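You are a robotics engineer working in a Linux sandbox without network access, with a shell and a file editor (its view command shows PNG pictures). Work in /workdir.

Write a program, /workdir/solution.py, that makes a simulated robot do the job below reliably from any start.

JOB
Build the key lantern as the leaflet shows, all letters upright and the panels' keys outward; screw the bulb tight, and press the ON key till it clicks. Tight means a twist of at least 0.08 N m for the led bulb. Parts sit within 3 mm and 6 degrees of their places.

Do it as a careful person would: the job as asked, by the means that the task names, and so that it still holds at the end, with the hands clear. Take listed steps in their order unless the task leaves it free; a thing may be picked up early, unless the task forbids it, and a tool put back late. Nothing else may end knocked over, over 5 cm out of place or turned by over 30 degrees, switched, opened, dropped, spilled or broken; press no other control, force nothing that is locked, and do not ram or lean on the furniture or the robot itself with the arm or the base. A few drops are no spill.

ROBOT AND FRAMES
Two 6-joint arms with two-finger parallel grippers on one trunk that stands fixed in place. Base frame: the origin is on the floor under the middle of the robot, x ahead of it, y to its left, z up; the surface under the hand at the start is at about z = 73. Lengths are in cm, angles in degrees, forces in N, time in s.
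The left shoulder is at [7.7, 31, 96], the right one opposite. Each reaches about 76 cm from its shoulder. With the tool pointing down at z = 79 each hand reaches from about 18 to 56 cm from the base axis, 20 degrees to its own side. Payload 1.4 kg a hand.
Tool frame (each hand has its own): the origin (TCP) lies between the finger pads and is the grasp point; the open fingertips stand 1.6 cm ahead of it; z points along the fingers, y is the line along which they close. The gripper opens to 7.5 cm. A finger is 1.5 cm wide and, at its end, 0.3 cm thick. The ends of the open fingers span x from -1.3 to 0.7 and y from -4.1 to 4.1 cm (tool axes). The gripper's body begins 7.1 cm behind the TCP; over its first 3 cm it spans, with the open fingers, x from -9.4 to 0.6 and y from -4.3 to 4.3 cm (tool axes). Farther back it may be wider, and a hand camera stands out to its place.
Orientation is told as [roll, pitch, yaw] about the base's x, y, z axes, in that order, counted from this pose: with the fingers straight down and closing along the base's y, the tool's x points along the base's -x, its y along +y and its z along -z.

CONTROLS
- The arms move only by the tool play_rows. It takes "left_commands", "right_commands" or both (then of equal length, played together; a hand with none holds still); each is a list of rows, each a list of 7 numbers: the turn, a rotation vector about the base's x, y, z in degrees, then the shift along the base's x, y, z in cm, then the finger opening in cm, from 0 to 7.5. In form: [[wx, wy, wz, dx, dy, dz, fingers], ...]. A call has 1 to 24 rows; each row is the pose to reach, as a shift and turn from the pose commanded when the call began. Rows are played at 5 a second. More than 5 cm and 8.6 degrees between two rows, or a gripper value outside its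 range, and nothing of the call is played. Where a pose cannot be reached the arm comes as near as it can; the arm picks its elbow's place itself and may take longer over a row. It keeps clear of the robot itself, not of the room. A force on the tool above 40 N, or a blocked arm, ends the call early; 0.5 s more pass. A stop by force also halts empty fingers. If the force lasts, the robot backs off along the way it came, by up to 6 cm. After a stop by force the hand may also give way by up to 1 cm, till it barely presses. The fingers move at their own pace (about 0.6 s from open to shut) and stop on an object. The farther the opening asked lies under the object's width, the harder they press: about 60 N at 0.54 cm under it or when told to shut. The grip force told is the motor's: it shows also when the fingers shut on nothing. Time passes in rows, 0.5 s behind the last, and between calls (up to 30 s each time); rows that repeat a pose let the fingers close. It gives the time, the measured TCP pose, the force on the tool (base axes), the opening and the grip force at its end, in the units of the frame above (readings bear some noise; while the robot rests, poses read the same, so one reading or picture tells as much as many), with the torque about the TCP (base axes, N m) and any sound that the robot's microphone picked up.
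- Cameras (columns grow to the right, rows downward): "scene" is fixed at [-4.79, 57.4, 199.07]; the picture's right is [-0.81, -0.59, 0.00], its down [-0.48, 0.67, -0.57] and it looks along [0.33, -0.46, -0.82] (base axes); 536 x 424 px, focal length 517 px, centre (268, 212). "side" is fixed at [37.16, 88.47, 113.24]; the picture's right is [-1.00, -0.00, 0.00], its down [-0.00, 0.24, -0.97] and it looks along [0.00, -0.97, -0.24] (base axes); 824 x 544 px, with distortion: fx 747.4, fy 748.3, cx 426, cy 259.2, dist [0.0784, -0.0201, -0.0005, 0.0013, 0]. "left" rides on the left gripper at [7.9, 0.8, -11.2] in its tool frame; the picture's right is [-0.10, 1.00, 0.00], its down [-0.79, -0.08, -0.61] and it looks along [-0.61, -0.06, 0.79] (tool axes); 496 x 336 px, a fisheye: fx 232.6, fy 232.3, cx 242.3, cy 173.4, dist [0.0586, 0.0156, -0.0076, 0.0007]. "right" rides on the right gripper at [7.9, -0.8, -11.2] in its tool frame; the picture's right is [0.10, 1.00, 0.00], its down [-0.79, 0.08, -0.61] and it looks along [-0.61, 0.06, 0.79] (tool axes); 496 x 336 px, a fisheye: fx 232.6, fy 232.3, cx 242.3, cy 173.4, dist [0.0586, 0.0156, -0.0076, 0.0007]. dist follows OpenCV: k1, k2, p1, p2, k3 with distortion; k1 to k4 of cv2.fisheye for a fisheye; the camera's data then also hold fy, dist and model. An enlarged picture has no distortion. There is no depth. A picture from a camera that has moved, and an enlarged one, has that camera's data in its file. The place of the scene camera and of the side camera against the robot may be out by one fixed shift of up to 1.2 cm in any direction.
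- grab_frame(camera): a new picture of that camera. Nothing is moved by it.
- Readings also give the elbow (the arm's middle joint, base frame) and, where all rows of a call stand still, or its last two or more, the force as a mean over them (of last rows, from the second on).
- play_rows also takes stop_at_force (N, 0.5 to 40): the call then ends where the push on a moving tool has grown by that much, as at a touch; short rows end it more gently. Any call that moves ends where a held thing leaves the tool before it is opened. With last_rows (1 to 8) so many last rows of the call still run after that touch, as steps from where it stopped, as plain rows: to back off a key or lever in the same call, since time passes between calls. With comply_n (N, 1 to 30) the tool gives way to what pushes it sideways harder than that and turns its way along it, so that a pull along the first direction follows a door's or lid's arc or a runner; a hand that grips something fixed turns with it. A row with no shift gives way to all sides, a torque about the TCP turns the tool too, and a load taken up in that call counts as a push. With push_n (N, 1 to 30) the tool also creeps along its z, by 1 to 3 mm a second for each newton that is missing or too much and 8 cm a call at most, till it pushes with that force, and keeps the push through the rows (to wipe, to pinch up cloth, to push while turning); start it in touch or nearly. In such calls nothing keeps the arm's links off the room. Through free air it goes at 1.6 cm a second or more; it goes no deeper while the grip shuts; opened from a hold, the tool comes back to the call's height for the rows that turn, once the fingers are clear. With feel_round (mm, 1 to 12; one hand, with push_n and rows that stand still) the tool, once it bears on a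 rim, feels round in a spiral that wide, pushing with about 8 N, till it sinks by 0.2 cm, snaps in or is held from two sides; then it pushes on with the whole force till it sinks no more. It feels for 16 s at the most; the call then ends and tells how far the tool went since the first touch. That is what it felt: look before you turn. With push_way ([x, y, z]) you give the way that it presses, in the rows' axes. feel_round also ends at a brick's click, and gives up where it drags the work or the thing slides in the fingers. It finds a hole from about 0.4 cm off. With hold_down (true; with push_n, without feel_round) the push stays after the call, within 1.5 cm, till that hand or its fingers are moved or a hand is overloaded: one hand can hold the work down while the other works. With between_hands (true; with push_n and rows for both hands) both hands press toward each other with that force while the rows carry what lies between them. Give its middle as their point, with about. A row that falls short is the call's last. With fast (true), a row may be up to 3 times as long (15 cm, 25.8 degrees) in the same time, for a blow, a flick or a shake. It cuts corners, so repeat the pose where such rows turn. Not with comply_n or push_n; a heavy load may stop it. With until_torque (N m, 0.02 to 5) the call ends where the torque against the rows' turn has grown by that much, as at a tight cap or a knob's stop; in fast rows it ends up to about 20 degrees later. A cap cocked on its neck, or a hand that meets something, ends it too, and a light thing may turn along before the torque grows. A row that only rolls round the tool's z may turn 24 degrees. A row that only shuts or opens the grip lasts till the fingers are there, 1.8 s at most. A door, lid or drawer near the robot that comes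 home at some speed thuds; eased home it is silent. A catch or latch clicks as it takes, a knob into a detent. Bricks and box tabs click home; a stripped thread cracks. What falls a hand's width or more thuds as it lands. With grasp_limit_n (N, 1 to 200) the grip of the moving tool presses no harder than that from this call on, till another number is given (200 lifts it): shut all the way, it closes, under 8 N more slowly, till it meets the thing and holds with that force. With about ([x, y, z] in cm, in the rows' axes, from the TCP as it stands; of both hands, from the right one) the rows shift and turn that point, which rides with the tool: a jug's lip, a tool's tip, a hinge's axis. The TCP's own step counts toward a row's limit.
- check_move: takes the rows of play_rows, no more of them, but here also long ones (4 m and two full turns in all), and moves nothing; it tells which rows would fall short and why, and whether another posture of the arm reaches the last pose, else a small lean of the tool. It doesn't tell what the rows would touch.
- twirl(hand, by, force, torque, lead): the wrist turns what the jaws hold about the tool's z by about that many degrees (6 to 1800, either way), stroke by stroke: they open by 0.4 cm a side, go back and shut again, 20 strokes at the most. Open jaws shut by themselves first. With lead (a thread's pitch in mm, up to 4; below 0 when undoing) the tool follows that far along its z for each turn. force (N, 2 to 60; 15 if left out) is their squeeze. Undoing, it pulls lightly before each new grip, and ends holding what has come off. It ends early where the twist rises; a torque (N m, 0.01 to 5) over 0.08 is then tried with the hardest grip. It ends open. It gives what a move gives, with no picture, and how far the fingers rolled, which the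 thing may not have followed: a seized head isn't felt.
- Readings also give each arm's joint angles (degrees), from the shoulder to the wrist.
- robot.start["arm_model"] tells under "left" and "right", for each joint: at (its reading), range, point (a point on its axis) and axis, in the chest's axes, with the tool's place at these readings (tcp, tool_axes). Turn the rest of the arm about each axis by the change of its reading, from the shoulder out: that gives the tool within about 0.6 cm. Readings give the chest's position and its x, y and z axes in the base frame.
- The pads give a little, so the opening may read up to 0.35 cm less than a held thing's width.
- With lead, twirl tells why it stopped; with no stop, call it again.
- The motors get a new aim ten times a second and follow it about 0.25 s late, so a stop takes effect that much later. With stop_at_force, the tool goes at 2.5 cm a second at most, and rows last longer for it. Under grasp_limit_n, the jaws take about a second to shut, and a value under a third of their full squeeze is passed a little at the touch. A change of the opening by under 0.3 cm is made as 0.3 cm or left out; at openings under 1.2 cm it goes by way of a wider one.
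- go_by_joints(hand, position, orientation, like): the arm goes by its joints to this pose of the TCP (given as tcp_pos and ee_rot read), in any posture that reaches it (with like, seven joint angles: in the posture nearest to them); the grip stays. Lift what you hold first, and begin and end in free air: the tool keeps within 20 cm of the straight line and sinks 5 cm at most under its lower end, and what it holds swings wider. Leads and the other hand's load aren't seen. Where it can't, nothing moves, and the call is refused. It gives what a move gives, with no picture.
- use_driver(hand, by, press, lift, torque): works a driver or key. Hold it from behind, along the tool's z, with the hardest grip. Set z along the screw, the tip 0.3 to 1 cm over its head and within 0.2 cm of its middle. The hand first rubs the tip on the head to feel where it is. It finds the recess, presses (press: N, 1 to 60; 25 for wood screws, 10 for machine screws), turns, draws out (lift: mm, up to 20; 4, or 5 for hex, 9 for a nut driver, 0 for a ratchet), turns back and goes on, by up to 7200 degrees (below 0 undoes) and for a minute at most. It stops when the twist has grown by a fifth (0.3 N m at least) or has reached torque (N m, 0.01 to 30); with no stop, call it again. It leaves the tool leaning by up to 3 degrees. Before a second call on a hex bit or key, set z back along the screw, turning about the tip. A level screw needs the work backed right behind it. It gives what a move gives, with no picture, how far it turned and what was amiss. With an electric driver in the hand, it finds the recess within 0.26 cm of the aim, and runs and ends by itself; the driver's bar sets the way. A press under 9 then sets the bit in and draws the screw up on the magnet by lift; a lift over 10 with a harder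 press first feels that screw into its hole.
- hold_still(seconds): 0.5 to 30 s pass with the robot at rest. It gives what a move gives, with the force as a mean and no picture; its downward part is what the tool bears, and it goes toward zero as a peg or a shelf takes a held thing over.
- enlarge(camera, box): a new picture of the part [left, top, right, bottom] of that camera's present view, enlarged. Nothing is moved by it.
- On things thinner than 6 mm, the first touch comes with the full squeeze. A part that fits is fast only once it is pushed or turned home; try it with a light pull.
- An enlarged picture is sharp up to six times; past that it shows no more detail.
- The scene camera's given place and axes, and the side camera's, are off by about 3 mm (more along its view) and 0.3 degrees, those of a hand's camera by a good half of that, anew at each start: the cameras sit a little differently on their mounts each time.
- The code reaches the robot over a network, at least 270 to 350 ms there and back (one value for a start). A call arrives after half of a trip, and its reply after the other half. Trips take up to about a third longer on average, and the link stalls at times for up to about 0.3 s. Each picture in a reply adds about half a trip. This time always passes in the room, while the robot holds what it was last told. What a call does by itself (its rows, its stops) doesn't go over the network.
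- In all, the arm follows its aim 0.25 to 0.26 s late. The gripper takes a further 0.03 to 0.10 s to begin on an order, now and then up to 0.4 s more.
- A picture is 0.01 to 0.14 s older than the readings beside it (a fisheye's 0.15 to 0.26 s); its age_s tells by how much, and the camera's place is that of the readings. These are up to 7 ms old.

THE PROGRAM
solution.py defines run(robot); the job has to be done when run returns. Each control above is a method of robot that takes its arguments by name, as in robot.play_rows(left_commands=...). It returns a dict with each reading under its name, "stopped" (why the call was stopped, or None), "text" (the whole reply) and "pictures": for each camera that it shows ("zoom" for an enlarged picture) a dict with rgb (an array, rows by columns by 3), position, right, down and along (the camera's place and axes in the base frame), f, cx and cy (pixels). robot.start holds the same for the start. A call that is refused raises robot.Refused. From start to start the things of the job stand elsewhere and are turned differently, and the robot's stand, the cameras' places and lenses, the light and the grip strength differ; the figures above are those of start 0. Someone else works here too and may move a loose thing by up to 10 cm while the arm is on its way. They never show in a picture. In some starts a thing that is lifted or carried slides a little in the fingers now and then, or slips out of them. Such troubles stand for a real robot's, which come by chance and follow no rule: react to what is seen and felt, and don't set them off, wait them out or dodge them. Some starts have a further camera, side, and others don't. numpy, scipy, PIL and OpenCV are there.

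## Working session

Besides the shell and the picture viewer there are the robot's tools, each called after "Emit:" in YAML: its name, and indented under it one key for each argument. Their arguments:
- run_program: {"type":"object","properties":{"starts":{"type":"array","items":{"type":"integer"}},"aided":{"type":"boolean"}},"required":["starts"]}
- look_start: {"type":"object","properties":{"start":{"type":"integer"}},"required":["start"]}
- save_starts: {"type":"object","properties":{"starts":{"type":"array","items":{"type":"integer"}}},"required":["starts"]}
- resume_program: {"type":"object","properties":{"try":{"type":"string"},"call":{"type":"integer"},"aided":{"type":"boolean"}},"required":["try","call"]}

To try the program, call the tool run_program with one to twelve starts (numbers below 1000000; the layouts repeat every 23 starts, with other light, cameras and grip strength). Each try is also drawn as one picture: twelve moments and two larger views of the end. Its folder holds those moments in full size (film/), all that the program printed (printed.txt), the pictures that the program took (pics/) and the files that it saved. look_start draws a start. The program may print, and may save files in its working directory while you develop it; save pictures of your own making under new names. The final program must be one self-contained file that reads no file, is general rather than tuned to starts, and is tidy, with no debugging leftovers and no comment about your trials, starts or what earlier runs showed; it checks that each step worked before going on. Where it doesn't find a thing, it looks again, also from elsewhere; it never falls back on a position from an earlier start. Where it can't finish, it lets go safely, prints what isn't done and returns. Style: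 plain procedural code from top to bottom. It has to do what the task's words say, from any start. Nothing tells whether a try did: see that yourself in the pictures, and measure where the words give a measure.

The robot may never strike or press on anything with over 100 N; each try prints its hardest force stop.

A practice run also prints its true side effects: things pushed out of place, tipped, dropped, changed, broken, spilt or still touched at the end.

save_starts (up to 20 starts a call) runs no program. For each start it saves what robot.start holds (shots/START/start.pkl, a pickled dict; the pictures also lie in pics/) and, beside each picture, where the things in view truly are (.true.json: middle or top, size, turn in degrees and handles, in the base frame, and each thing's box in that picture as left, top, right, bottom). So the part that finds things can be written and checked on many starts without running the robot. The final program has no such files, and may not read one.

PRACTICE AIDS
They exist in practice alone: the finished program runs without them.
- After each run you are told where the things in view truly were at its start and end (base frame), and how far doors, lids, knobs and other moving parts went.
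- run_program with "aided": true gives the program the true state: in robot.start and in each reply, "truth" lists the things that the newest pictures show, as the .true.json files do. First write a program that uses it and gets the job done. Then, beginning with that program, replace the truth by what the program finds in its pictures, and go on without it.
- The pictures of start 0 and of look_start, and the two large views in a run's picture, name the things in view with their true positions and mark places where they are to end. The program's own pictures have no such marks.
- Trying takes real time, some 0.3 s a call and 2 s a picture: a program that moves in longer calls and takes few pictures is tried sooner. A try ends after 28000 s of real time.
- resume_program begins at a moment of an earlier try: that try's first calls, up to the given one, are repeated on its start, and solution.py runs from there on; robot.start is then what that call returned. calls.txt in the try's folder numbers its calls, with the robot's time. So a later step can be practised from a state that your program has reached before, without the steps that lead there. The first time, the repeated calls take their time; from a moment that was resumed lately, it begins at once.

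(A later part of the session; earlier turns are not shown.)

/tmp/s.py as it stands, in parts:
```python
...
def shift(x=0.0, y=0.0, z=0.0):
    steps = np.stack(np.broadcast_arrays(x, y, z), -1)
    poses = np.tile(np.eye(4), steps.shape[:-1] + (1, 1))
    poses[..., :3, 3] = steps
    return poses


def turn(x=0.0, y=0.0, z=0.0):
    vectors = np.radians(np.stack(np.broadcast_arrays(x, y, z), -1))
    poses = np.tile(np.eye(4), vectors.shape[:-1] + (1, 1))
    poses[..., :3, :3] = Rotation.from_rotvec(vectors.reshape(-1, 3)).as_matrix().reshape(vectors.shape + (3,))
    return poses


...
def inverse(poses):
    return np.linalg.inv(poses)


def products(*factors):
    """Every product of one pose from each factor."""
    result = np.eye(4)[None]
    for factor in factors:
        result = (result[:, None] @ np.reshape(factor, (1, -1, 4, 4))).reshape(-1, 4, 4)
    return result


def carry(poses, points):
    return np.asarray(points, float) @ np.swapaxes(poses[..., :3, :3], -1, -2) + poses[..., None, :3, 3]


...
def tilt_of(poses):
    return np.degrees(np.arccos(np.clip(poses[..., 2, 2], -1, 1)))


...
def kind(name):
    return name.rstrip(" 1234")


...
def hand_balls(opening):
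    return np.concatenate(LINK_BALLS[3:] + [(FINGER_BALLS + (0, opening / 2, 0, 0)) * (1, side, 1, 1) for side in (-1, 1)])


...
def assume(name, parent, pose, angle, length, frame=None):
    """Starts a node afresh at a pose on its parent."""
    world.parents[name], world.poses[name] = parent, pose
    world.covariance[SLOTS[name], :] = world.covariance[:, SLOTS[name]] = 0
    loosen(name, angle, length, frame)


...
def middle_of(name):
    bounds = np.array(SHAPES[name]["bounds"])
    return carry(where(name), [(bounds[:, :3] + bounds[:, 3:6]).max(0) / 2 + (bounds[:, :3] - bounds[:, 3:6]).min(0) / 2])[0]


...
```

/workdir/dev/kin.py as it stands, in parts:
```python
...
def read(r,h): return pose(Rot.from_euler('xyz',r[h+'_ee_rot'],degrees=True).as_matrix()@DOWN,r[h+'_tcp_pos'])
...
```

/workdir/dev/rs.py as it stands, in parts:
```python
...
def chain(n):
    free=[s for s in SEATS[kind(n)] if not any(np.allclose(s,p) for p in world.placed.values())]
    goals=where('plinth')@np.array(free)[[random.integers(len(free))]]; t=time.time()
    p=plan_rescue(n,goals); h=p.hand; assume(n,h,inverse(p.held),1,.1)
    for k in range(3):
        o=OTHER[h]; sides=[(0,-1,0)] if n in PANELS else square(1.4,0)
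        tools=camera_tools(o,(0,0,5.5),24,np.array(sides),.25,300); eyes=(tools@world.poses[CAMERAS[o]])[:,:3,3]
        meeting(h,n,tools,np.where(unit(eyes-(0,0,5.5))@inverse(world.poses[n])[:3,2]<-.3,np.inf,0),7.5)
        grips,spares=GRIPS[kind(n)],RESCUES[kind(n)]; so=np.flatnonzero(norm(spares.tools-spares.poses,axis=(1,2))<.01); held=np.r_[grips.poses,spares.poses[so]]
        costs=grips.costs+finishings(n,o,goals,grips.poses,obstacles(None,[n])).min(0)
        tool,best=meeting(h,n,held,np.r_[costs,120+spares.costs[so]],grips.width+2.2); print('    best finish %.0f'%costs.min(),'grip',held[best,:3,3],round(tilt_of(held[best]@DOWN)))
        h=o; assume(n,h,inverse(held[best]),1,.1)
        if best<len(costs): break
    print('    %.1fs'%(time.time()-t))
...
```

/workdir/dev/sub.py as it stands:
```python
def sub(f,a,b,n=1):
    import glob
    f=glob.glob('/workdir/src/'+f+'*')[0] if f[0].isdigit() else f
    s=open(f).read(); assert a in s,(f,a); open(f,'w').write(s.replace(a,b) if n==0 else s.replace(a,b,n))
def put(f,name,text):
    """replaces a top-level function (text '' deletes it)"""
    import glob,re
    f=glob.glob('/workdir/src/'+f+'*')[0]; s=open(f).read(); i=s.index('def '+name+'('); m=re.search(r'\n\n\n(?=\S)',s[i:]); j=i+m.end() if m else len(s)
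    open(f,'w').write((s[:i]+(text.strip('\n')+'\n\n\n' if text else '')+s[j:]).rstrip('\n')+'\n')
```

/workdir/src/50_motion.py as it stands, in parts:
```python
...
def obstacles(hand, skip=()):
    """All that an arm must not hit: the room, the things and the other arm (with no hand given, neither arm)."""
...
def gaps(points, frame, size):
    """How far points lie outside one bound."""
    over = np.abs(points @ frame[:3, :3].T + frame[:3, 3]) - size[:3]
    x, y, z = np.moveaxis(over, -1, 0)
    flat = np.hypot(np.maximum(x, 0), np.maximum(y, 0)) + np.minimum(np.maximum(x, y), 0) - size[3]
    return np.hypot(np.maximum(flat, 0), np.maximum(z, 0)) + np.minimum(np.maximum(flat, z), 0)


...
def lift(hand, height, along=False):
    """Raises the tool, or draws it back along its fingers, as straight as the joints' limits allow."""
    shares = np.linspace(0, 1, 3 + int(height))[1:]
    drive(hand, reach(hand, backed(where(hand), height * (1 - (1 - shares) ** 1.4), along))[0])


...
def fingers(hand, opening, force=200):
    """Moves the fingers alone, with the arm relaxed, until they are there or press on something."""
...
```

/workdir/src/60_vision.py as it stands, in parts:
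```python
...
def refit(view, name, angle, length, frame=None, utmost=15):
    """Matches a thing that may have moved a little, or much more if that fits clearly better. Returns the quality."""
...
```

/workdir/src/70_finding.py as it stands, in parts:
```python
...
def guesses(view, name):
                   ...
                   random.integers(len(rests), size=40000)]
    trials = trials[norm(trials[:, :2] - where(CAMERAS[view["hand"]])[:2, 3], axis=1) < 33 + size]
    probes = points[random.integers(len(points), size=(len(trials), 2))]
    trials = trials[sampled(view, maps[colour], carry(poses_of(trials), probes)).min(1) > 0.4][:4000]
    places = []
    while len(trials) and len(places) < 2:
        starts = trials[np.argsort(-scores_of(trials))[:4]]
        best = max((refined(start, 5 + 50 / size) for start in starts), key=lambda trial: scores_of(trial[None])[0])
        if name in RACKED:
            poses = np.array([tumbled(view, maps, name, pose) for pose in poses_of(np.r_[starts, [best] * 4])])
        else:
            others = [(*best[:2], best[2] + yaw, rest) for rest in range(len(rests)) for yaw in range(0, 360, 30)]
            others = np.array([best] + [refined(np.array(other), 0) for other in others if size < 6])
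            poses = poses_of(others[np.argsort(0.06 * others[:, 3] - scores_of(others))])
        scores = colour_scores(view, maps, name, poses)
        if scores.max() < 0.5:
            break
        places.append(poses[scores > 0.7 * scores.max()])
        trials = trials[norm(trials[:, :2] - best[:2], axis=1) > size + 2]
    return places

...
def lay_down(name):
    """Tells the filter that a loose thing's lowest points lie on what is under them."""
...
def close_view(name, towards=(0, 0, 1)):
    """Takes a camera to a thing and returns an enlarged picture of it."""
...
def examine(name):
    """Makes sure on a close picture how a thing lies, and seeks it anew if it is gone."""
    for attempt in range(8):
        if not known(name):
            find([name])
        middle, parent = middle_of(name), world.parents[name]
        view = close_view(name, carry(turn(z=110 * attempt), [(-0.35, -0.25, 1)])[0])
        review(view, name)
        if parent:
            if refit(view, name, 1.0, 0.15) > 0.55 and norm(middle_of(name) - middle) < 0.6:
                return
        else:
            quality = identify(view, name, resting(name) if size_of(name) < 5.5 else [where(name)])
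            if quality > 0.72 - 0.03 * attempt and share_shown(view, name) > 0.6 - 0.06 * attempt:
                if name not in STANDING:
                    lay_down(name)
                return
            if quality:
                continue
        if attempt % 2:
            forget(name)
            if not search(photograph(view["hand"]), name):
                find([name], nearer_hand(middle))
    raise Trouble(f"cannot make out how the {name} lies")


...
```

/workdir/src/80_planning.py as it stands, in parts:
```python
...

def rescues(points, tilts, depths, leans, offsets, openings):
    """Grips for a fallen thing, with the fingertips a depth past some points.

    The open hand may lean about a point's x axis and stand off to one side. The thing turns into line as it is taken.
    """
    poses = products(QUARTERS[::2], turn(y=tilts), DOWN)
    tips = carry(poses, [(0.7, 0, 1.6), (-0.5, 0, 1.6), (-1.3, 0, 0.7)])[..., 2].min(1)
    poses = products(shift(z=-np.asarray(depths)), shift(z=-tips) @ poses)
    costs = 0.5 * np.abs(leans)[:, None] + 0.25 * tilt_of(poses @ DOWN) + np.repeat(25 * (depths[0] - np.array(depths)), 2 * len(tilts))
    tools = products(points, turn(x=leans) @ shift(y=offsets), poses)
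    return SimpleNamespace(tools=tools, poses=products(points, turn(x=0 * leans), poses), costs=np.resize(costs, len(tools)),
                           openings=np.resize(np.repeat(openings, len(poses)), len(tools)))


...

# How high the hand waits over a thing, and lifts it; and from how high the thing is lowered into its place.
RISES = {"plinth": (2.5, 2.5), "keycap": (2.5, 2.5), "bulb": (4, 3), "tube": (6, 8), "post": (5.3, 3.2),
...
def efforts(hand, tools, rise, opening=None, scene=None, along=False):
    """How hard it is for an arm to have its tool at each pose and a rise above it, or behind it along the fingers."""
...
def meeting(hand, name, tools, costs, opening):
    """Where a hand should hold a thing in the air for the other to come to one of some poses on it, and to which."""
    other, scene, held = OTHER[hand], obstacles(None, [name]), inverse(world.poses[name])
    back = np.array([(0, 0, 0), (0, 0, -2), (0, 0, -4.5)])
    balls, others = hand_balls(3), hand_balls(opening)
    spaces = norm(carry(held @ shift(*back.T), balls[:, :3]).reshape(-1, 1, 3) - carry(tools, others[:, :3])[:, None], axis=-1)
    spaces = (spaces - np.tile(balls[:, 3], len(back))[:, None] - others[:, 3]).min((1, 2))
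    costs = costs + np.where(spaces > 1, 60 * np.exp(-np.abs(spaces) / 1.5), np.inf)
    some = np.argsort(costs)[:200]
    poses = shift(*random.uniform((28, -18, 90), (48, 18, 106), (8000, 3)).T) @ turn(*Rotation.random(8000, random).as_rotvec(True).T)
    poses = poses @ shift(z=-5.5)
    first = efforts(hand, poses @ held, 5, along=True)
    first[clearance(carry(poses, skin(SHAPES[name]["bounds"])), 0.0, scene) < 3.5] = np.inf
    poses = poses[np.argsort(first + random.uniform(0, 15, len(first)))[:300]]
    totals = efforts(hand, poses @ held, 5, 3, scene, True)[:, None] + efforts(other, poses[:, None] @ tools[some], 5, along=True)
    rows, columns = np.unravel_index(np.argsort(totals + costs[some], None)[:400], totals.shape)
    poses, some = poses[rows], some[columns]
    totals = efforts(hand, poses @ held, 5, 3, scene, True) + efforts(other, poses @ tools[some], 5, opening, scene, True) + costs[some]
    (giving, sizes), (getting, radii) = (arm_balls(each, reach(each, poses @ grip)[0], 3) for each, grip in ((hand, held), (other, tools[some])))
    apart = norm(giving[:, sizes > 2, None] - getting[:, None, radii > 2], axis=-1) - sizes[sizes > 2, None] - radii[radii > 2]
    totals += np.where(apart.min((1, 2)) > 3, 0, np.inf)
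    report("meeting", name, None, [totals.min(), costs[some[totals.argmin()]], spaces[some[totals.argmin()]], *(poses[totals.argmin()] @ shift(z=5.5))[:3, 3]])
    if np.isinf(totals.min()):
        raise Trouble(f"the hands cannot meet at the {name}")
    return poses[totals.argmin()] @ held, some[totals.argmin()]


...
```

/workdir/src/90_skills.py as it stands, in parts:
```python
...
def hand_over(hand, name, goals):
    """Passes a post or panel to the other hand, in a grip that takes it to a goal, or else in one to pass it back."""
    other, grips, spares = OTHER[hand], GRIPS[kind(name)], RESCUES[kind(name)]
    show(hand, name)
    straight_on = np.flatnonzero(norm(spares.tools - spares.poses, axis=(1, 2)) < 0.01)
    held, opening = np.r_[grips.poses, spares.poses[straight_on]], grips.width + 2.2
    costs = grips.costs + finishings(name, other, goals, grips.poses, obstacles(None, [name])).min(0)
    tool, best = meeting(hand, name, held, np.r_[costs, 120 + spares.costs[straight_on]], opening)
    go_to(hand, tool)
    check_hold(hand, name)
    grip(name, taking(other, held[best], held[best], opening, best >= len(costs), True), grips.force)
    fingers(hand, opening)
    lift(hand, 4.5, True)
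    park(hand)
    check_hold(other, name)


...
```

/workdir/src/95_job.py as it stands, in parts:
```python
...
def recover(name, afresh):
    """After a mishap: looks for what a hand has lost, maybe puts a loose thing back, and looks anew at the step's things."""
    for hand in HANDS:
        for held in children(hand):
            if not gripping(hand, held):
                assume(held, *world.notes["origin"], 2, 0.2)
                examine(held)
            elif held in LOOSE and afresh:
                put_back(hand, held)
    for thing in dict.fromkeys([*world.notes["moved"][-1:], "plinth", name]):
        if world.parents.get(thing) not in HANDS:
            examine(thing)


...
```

```bash
cd /workdir/dev; cat > /tmp/e.py <<'E'
from sub import *
s=open('/workdir/src/80_planning.py').read()
i=s.index('\n\n\ndef rescues('); j=s.index('# How high the hand waits')
s=s[:i]+'''

def rescues(*kinds):
    """Grips for a fallen thing, with the fingertips a depth past some points. The top is better left to the other hand.

    The open hand may lean about a point's x axis and stand off to one side. The thing turns into line as it is taken.
    """
    columns = []
    for points, tilts, depths, leans, offsets, openings in kinds:
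        poses = products(QUARTERS[::2], turn(y=tilts), DOWN)
        tips = carry(poses, [(0.7, 0, 1.6), (-0.5, 0, 1.6), (-1.3, 0, 0.7)])[..., 2].min(1)
        poses = products(shift(z=-np.asarray(depths)), shift(z=-tips) @ poses)
        shallow = np.repeat(25 * (depths[0] - np.array(depths)), 2 * len(tilts))
        costs = 0.5 * np.abs(leans)[:, None] + 0.25 * tilt_of(poses @ DOWN) + shallow
        tools, openings = products(points, turn(x=leans) @ shift(y=offsets), poses), np.repeat(openings, len(poses))
        costs = np.resize(costs, len(tools)) + 7 * np.maximum(tools[:, 2, 3] - 5.8, 0)
        columns.append((tools, products(points, turn(x=0 * leans), poses), costs, np.resize(openings, len(tools))))
    return SimpleNamespace(**dict(zip(("tools", "poses", "costs", "openings"), map(np.concatenate, zip(*columns)))))


LEANS = np.array([0, 10, -10, 17, -17, 24, -24, 31, -31])
SCOOPS = np.clip(-LEANS / 7, -3.15, 3.15)  # the lower finger then goes just under a panel's edge, and raises it
POST_SIDES = products(shift(z=np.arange(1.2, 11, 1.45)), QUARTERS, turn(y=90))
PANEL_EDGES = np.concatenate([shift(z=5.5) @ turn(y=side) @ shift(np.linspace(-3.4, 3.4, 5), 0, half)
                              for side, half in ((0, 5.5), (90, 4.55), (180, 5.5), (270, 4.55))])
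PANEL_KEYS = products(shift(0, -1.17, 4.59), turn(x=90), QUARTERS[:2], shift((-0.96, 0.96)))  # across all four rows
RESCUES = {"post": rescues((POST_SIDES, range(-45, 46, 15), (0.8, 0.45, 0.15), LEANS, 0, 3.2 + np.abs(LEANS) / 40)),
           "panel": rescues((PANEL_EDGES, range(-40, 41, 20), (0.85,), LEANS, SCOOPS, np.maximum(2 * np.abs(SCOOPS) + 1.2, 2)),
                            (PANEL_KEYS, range(-40, 41, 10), (0.85,), LEANS[:1], 0, 7.5))}

'''+s[j:]
open('/workdir/src/80_planning.py','w').write(s)
sub('70','''                if name not in STANDING:
                    lay_down(name)
''','''                if name in RACKED:
                    refit(close_view(name, carry(turn(z=110 * attempt + 130), [(-0.5, -0.4, 1)])[0]), name, 1.5, 0.2)
                if name not in STANDING:
                    lay_down(name)
''')
sub('70','''            if refit(view, name, 1.0, 0.15) > 0.55 and norm(middle_of(name) - middle) < 0.6:
                return
''','''            quality = refit(view, name, 1.0, 0.15)
            if quality > 0.55 and norm((middle_of(name) - middle) * (1, 1, 0.2 if parent == "plinth" else 1)) < 0.6:
                return
''')
E
PYTHONPATH=. python3 /tmp/e.py; grep -n "gripping\|\.width" ../src/* | cut -c1-190
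```

```text
../src/50_motion.py:30:        centres, radii = arm_balls(other, joints_now(other), world.arms[other].width)
../src/50_motion.py:109:        arm.read, arm.width = joints, reply[f"{hand}_gripper_width"]
../src/50_motion.py:246:    widths = (world.arms[hand].width, world.arms[hand].width if opening is None else opening)
../src/50_motion.py:297:        if abs(arm.width - arm.opening) < 0.3 or world.notes["reply"][f"{hand}_grip_force"] > 0.7 * min(force, 30):
../src/60_vision.py:62:    blockers = [(tool if each == hand else where(each), hand_hulls(world.arms[each].width), 20) for each in HANDS]
../src/80_planning.py:116:        opening = min(grips.width + 2 * gap + 1.3 * np.sin(np.radians(angle)), 7.5)
../src/80_planning.py:127:    return efforts(hand, poses[:, None] @ held, rise, grips.width + 2 * grips.gaps[-1], scene)
../src/90_skills.py:21:def gripping(hand, name):
../src/90_skills.py:22:    width = GRIPS[kind(name)].width
../src/90_skills.py:23:    return max(width - 0.5, 0.2) < world.arms[hand].width < width + 0.3
../src/90_skills.py:28:    if not gripping(hand, name):
../src/90_skills.py:99:    report("closed", name, None, [world.arms[hand].width, *off[:3, 3], *turn_of(off)])
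../src/90_skills.py:100:    if not gripping(hand, name):
../src/90_skills.py:141:    fingers(hand, grips.width + 2 * grips.gaps[-1])
../src/90_skills.py:204:    held, opening = np.r_[grips.poses, spares.poses[straight_on]], grips.width + 2.2
../src/90_skills.py:255:    if not gripping(hand, name):
../src/90_skills.py:318:            if name in children(hand) and gripping(hand, name):
../src/90_skills.py:430:        if not gripping(hand, "bulb"):
../src/95_job.py:23:            if not gripping(hand, held):
../src/95_job.py:133:                if gripping(hand, name):
```

```bash
cd /workdir/dev; cat > /tmp/e.py <<'E'
from sub import *
sub('80','(PANEL_KEYS, range(-40, 41, 10), (0.85,), LEANS[:1], 0, 7.5)','(PANEL_KEYS, range(-40, 41, 10), (0.7,), LEANS[:1], 0, 7.5)')
put('90','gripping','''
def gripping(hand, name):
    """Whether the fingers stand as far apart as a thing is wide. A panel may also be held across all its keys."""
    widths = [GRIPS[kind(name)].width] + [7.3] * (name in PANELS)
    return any(max(width - 0.5, 0.2) < world.arms[hand].width < width + 0.3 for width in widths)
''')
sub('90','fingers(hand, grips.width + 2 * grips.gaps[-1])','fingers(hand, max(grips.width, world.arms[hand].width) + 2 * grips.gaps[-1])')
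sub('90','''    straight_on = np.flatnonzero(norm(spares.tools - spares.poses, axis=(1, 2)) < 0.01)
''','''    straight_on = np.flatnonzero((norm(spares.tools - spares.poses, axis=(1, 2)) < 0.01) & (spares.openings < 7))
''')
sub('90','''    fingers(hand, opening)
    lift(hand, 4.5, True)
''','''    fingers(hand, world.arms[hand].width + 2.2)
    lift(hand, 4.5, True)
''')
sub('80','''    other, scene, held = OTHER[hand], obstacles(None, [name]), inverse(world.poses[name])
''','''    other, scene, held = OTHER[hand], obstacles(None, [name]), inverse(world.poses[name])
    width = min(world.arms[hand].width + 2.2, 7.5)
''')
sub('80','balls, others = hand_balls(3), hand_balls(opening)','balls, others = hand_balls(width), hand_balls(opening)')
sub('80','efforts(hand, poses @ held, 5, 3, scene, True)','efforts(hand, poses @ held, 5, width, scene, True)',0)
sub('95','''                assume(held, *world.notes["origin"], 2, 0.2)
''','''                seats = [seat for seat in SEATS.get(kind(held), ()) if norm(offsets(held, seat)[:, :2], axis=1).max() < 1.2]
                assume(held, *(("plinth", seats[0]) if seats else world.notes["origin"]), 2, 0.2)
''')
E
PYTHONPATH=. python3 /tmp/e.py
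sed -i 's/spares.poses,axis=(1,2))<.01);/spares.poses,axis=(1,2))<.01\&(spares.openings<7));/; s/norm(spares.tools-spares.poses,axis=(1,2))<.01&/(norm(spares.tools-spares.poses,axis=(1,2))<.01)\&/' rs.py
sed -i 's/p=plan_rescue(n,goals); h=p.hand;/p=plan_rescue(n,goals); h=p.hand; world.arms[h].width=7.3 if p.opening>7.45 and n in PANELS and abs(p.held[1,1])<.5 else GRIPS[kind(n)].width;/; s/h=o; assume/h=o; world.arms[h].width=GRIPS[kind(n)].width; assume/' rs.py
grep -h "fallwide\|truth" ../runs/042_start500*/log.txt | cut -c1-210
```

```text
131 c217 t=411 truth post 3 {'name': 'corner post', 'centre': [49.4, -27.9, 73.9], 'size': [1.8, 1.8, 14.3], 'yaw': 80.0, 'tilt': 90, 'foot_top_z': [73.0, 74.8]}
132 c220 t=416 fallwide post 3 {'name': 'corner post', 'centre': [49.4, -27.9, 73.9], 'size': [1.8, 1.8, 14.3], 'yaw': 80.0, 'tilt': 90, 'foot_top_z': [73.0, 74.8]}
134 c223 t=419 fallwide post 3 {'name': 'corner post', 'centre': [49.4, -27.9, 73.9], 'size': [1.8, 1.8, 14.3], 'yaw': 80.0, 'tilt': 90, 'foot_top_z': [73.0, 74.8]}
147 c239 t=440 truth post 4 {'name': 'corner post', 'centre': [59.6, -41.0, 73.9], 'size': [1.8, 1.8, 14.3], 'yaw': -28.0, 'tilt': 90, 'foot_top_z': [73.0, 74.8]}
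148 c242 t=445 fallwide post 4 {'name': 'corner post', 'centre': [59.6, -41.0, 73.9], 'size': [1.8, 1.8, 14.3], 'yaw': -28.0, 'tilt': 90, 'foot_top_z': [73.0, 74.8]}
150 c245 t=450 fallwide post 4 {'name': 'corner post', 'centre': [59.6, -41.0, 73.9], 'size': [1.8, 1.8, 14.3], 'yaw': -28.0, 'tilt': 90, 'foot_top_z': [73.0, 74.8]}
161 c264 t=476 truth panel 1 {'name': 'cream key panel', 'centre': [22.5, 2.4, 74.0], 'size': [9.1, 1.4, 11.0], 'yaw': -65.0, 'tilt': 98, 'foot_top_z': [72.6, 75.4]}
162 c268 t=489 fallwide panel 1 {'name': 'cream key panel', 'centre': [22.5, 2.4, 74.0], 'size': [9.1, 1.4, 11.0], 'yaw': -65.0, 'tilt': 98, 'foot_top_z': [72.6, 75.4]}
164 c271 t=493 fallwide panel 1 {'name': 'cream key panel', 'centre': [22.5, 2.4, 74.0], 'size': [9.1, 1.4, 11.0], 'yaw': -65.0, 'tilt': 98, 'foot_top_z': [72.6, 75.4]}
175 c288 t=522 truth panel 2 {'name': 'red key panel', 'centre': [30.6, 7.3, 76.7], 'size': [9.1, 1.4, 11.0], 'yaw': -163.0, 'tilt': 72, 'foot_top_z': [73.3, 80.1]}
176 c291 t=533 fallwide panel 2 {'name': 'red key panel', 'centre': [30.6, 7.3, 76.7], 'size': [9.1, 1.4, 11.0], 'yaw': -163.0, 'tilt': 72, 'foot_top_z': [73.3, 80.1]}
178 c294 t=537 fallwide panel 2 {'name': 'red key panel', 'centre': [30.6, 7.3, 76.7], 'size': [9.1, 1.4, 11.0], 'yaw': -163.0, 'tilt': 72, 'foot_top_z': [73.3, 80.1]}
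191 c311 t=563 truth panel 3 {'name': 'red key panel', 'centre': [31.3, -8.3, 81.3], 'size': [9.1, 1.4, 11.0], 'yaw': -42.0, 'tilt': 33, 'foot_top_z': [75.6, 87.0]}
192 c316 t=576 fallwide panel 3 {'name': 'red key panel', 'centre': [31.3, -8.3, 81.3], 'size': [9.1, 1.4, 11.0], 'yaw': -42.0, 'tilt': 33, 'foot_top_z': [75.6, 87.0]}
194 c319 t=580 fallwide panel 3 {'name': 'red key panel', 'centre': [31.3, -8.3, 81.3], 'size': [9.1, 1.4, 11.0], 'yaw': -42.0, 'tilt': 33, 'foot_top_z': [75.6, 87.0]}
211 c346 t=626 truth panel 4 {'name': 'red key panel', 'centre': [32.4, -10.0, 78.8], 'size': [9.1, 1.4, 11.0], 'yaw': -17.0, 'tilt': 71, 'foot_top_z': [75.7, 81.8]}
212 c350 t=639 fallwide panel 4 {'name': 'red key panel', 'centre': [32.4, -10.0, 78.8], 'size': [9.1, 1.4, 11.0], 'yaw': -17.0, 'tilt': 71, 'foot_top_z': [75.7, 81.8]}
214 c353 t=644 fallwide panel 4 {'name': 'red key panel', 'centre': [32.4, -10.0, 78.8], 'size': [9.1, 1.4, 11.0], 'yaw': -17.0, 'tilt': 71, 'foot_top_z': [75.7, 81.8]}
107 c196 t=382 truth post 3 {'name': 'corner post', 'centre': [52.0, -35.6, 75.4], 'size': [1.8, 1.8, 14.3], 'yaw': 101.0, 'tilt': 83, 'foot_top_z': [73.7, 77.2]}
108 c199 t=388 fallwide post 3 {'name': 'corner post', 'centre': [52.0, -35.6, 75.4], 'size': [1.8, 1.8, 14.3], 'yaw': 101.0, 'tilt': 83, 'foot_top_z': [73.7, 77.2]}
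110 c202 t=394 fallwide post 3 {'name': 'corner post', 'centre': [52.0, -35.6, 75.4], 'size': [1.8, 1.8, 14.3], 'yaw': 101.0, 'tilt': 83, 'foot_top_z': [73.7, 77.2]}
121 c218 t=420 truth post 4 {'name': 'corner post', 'centre': [50.6, -48.1, 74.8], 'size': [1.8, 1.8, 14.3], 'yaw': 56.0, 'tilt': 90, 'foot_top_z': [73.9, 75.7]}
122 c221 t=426 fallwide post 4 {'name': 'corner post', 'centre': [50.6, -48.1, 74.8], 'size': [1.8, 1.8, 14.3], 'yaw': 56.0, 'tilt': 90, 'foot_top_z': [73.9, 75.7]}
124 c224 t=432 fallwide post 4 {'name': 'corner post', 'centre': [50.6, -48.1, 74.8], 'size': [1.8, 1.8, 14.3], 'yaw': 56.0, 'tilt': 90, 'foot_top_z': [73.9, 75.7]}
137 c244 t=467 truth panel 1 {'name': 'cream key panel', 'centre': [13.5, 26.1, 0.7], 'size': [9.1, 1.4, 11.0], 'yaw': -98.0, 'tilt': 90, 'foot_top_z': [0.0, 1.4]}
```

```bash
cd /workdir/dev; grep -h "INJECT" ../runs/042_start500*/log.txt | cut -c1-210; python3 rs.py "042_start5000:132:post 3" "042_start5000:148:post 4" "042_start5000:162:panel 1" "042_start5000:176:panel 2" "042_start5001:108:post 3" "042_start5001:122:post 4" 2>&1 | cut -c1-170
```

```text
129 c213 t=407 INJECT post 3 [  8.    18.    42.31 -26.69  89.38]
145 c235 t=436 INJECT post 4 [  2.    19.    49.81 -46.06  86.11]
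159 c260 t=473 INJECT panel 1 [ 7.   16.   31.63  6.31 99.59]
173 c284 t=518 INJECT panel 2 [ 8.   22.   34.53  6.37 91.32]
189 c307 t=559 INJECT panel 3 [12.   21.   32.89 -8.8  96.05]
209 c342 t=623 INJECT panel 4 [ 17.    23.    36.4  -10.38  96.21]
105 c192 t=378 INJECT post 3 [  4.    21.    60.43 -34.34  88.94]
119 c214 t=416 INJECT post 4 [  7.    28.    60.45 -39.66  96.44]
135 c240 t=463 INJECT panel 1 [ 8.   16.   39.65  8.16 93.58]
042_start5000:132:post 3
    rescue ('right', 26, 8, 2, np.float64(3.625), array([0.  , 0.8 , 5.55]))
    meeting [15.    0.12  9.33 41.86  4.54 91.49]
    meeting [ 38.18  18.05   2.82  38.93 -12.1   93.2 ]
    best finish 8 grip [ 0.18 -0.    9.94] 36
    2.2s
042_start5000:148:post 4
    no hand can get at the post 4
042_start5000:162:panel 1
Traceback (most recent call last):
  File "/workdir/dev/rs.py", line 28, in <module>
    try: chain(n)
         ~~~~~^^^
  File "/workdir/dev/rs.py", line 9, in chain
    p=plan_rescue(n,goals); h=p.hand; world.arms[h].width=7.3 if p.opening>7.45 and n in PANELS and abs(p.held[1,1])<.5 else GRIPS[kind(n)].width; assume(n,h,inverse(p.he
  File "/workdir/src/80_planning.py", line 224, in plan_rescue
    tools = where(name) @ grips.tools
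            ~~~~~^^^^^^
  File "/workdir/src/40_belief.py", line 42, in where
    return where(world.parents[name]) @ world.poses[name]
                 ~~~~~~~~~~~~~^^^^^^
KeyError: 'panel 1'
```

```bash
cd /workdir; cat > drops.txt <<'E'
400 post 1
400 panel 4
401 post 2
401 panel 3
402 post 3
402 panel 2
403 post 4
403 panel 1
404 post 2
404 panel 2
405 post 3
405 panel 3
406 panel 1
407 panel 2
408 panel 3
409 panel 4
410 panel 1
411 panel 2
E
cp dev/main.py solution.py; python3 dev/build.py /tmp/s.py
```

```text
unused in show {'evidence'}
undefined set() lines 2417 long 18
```

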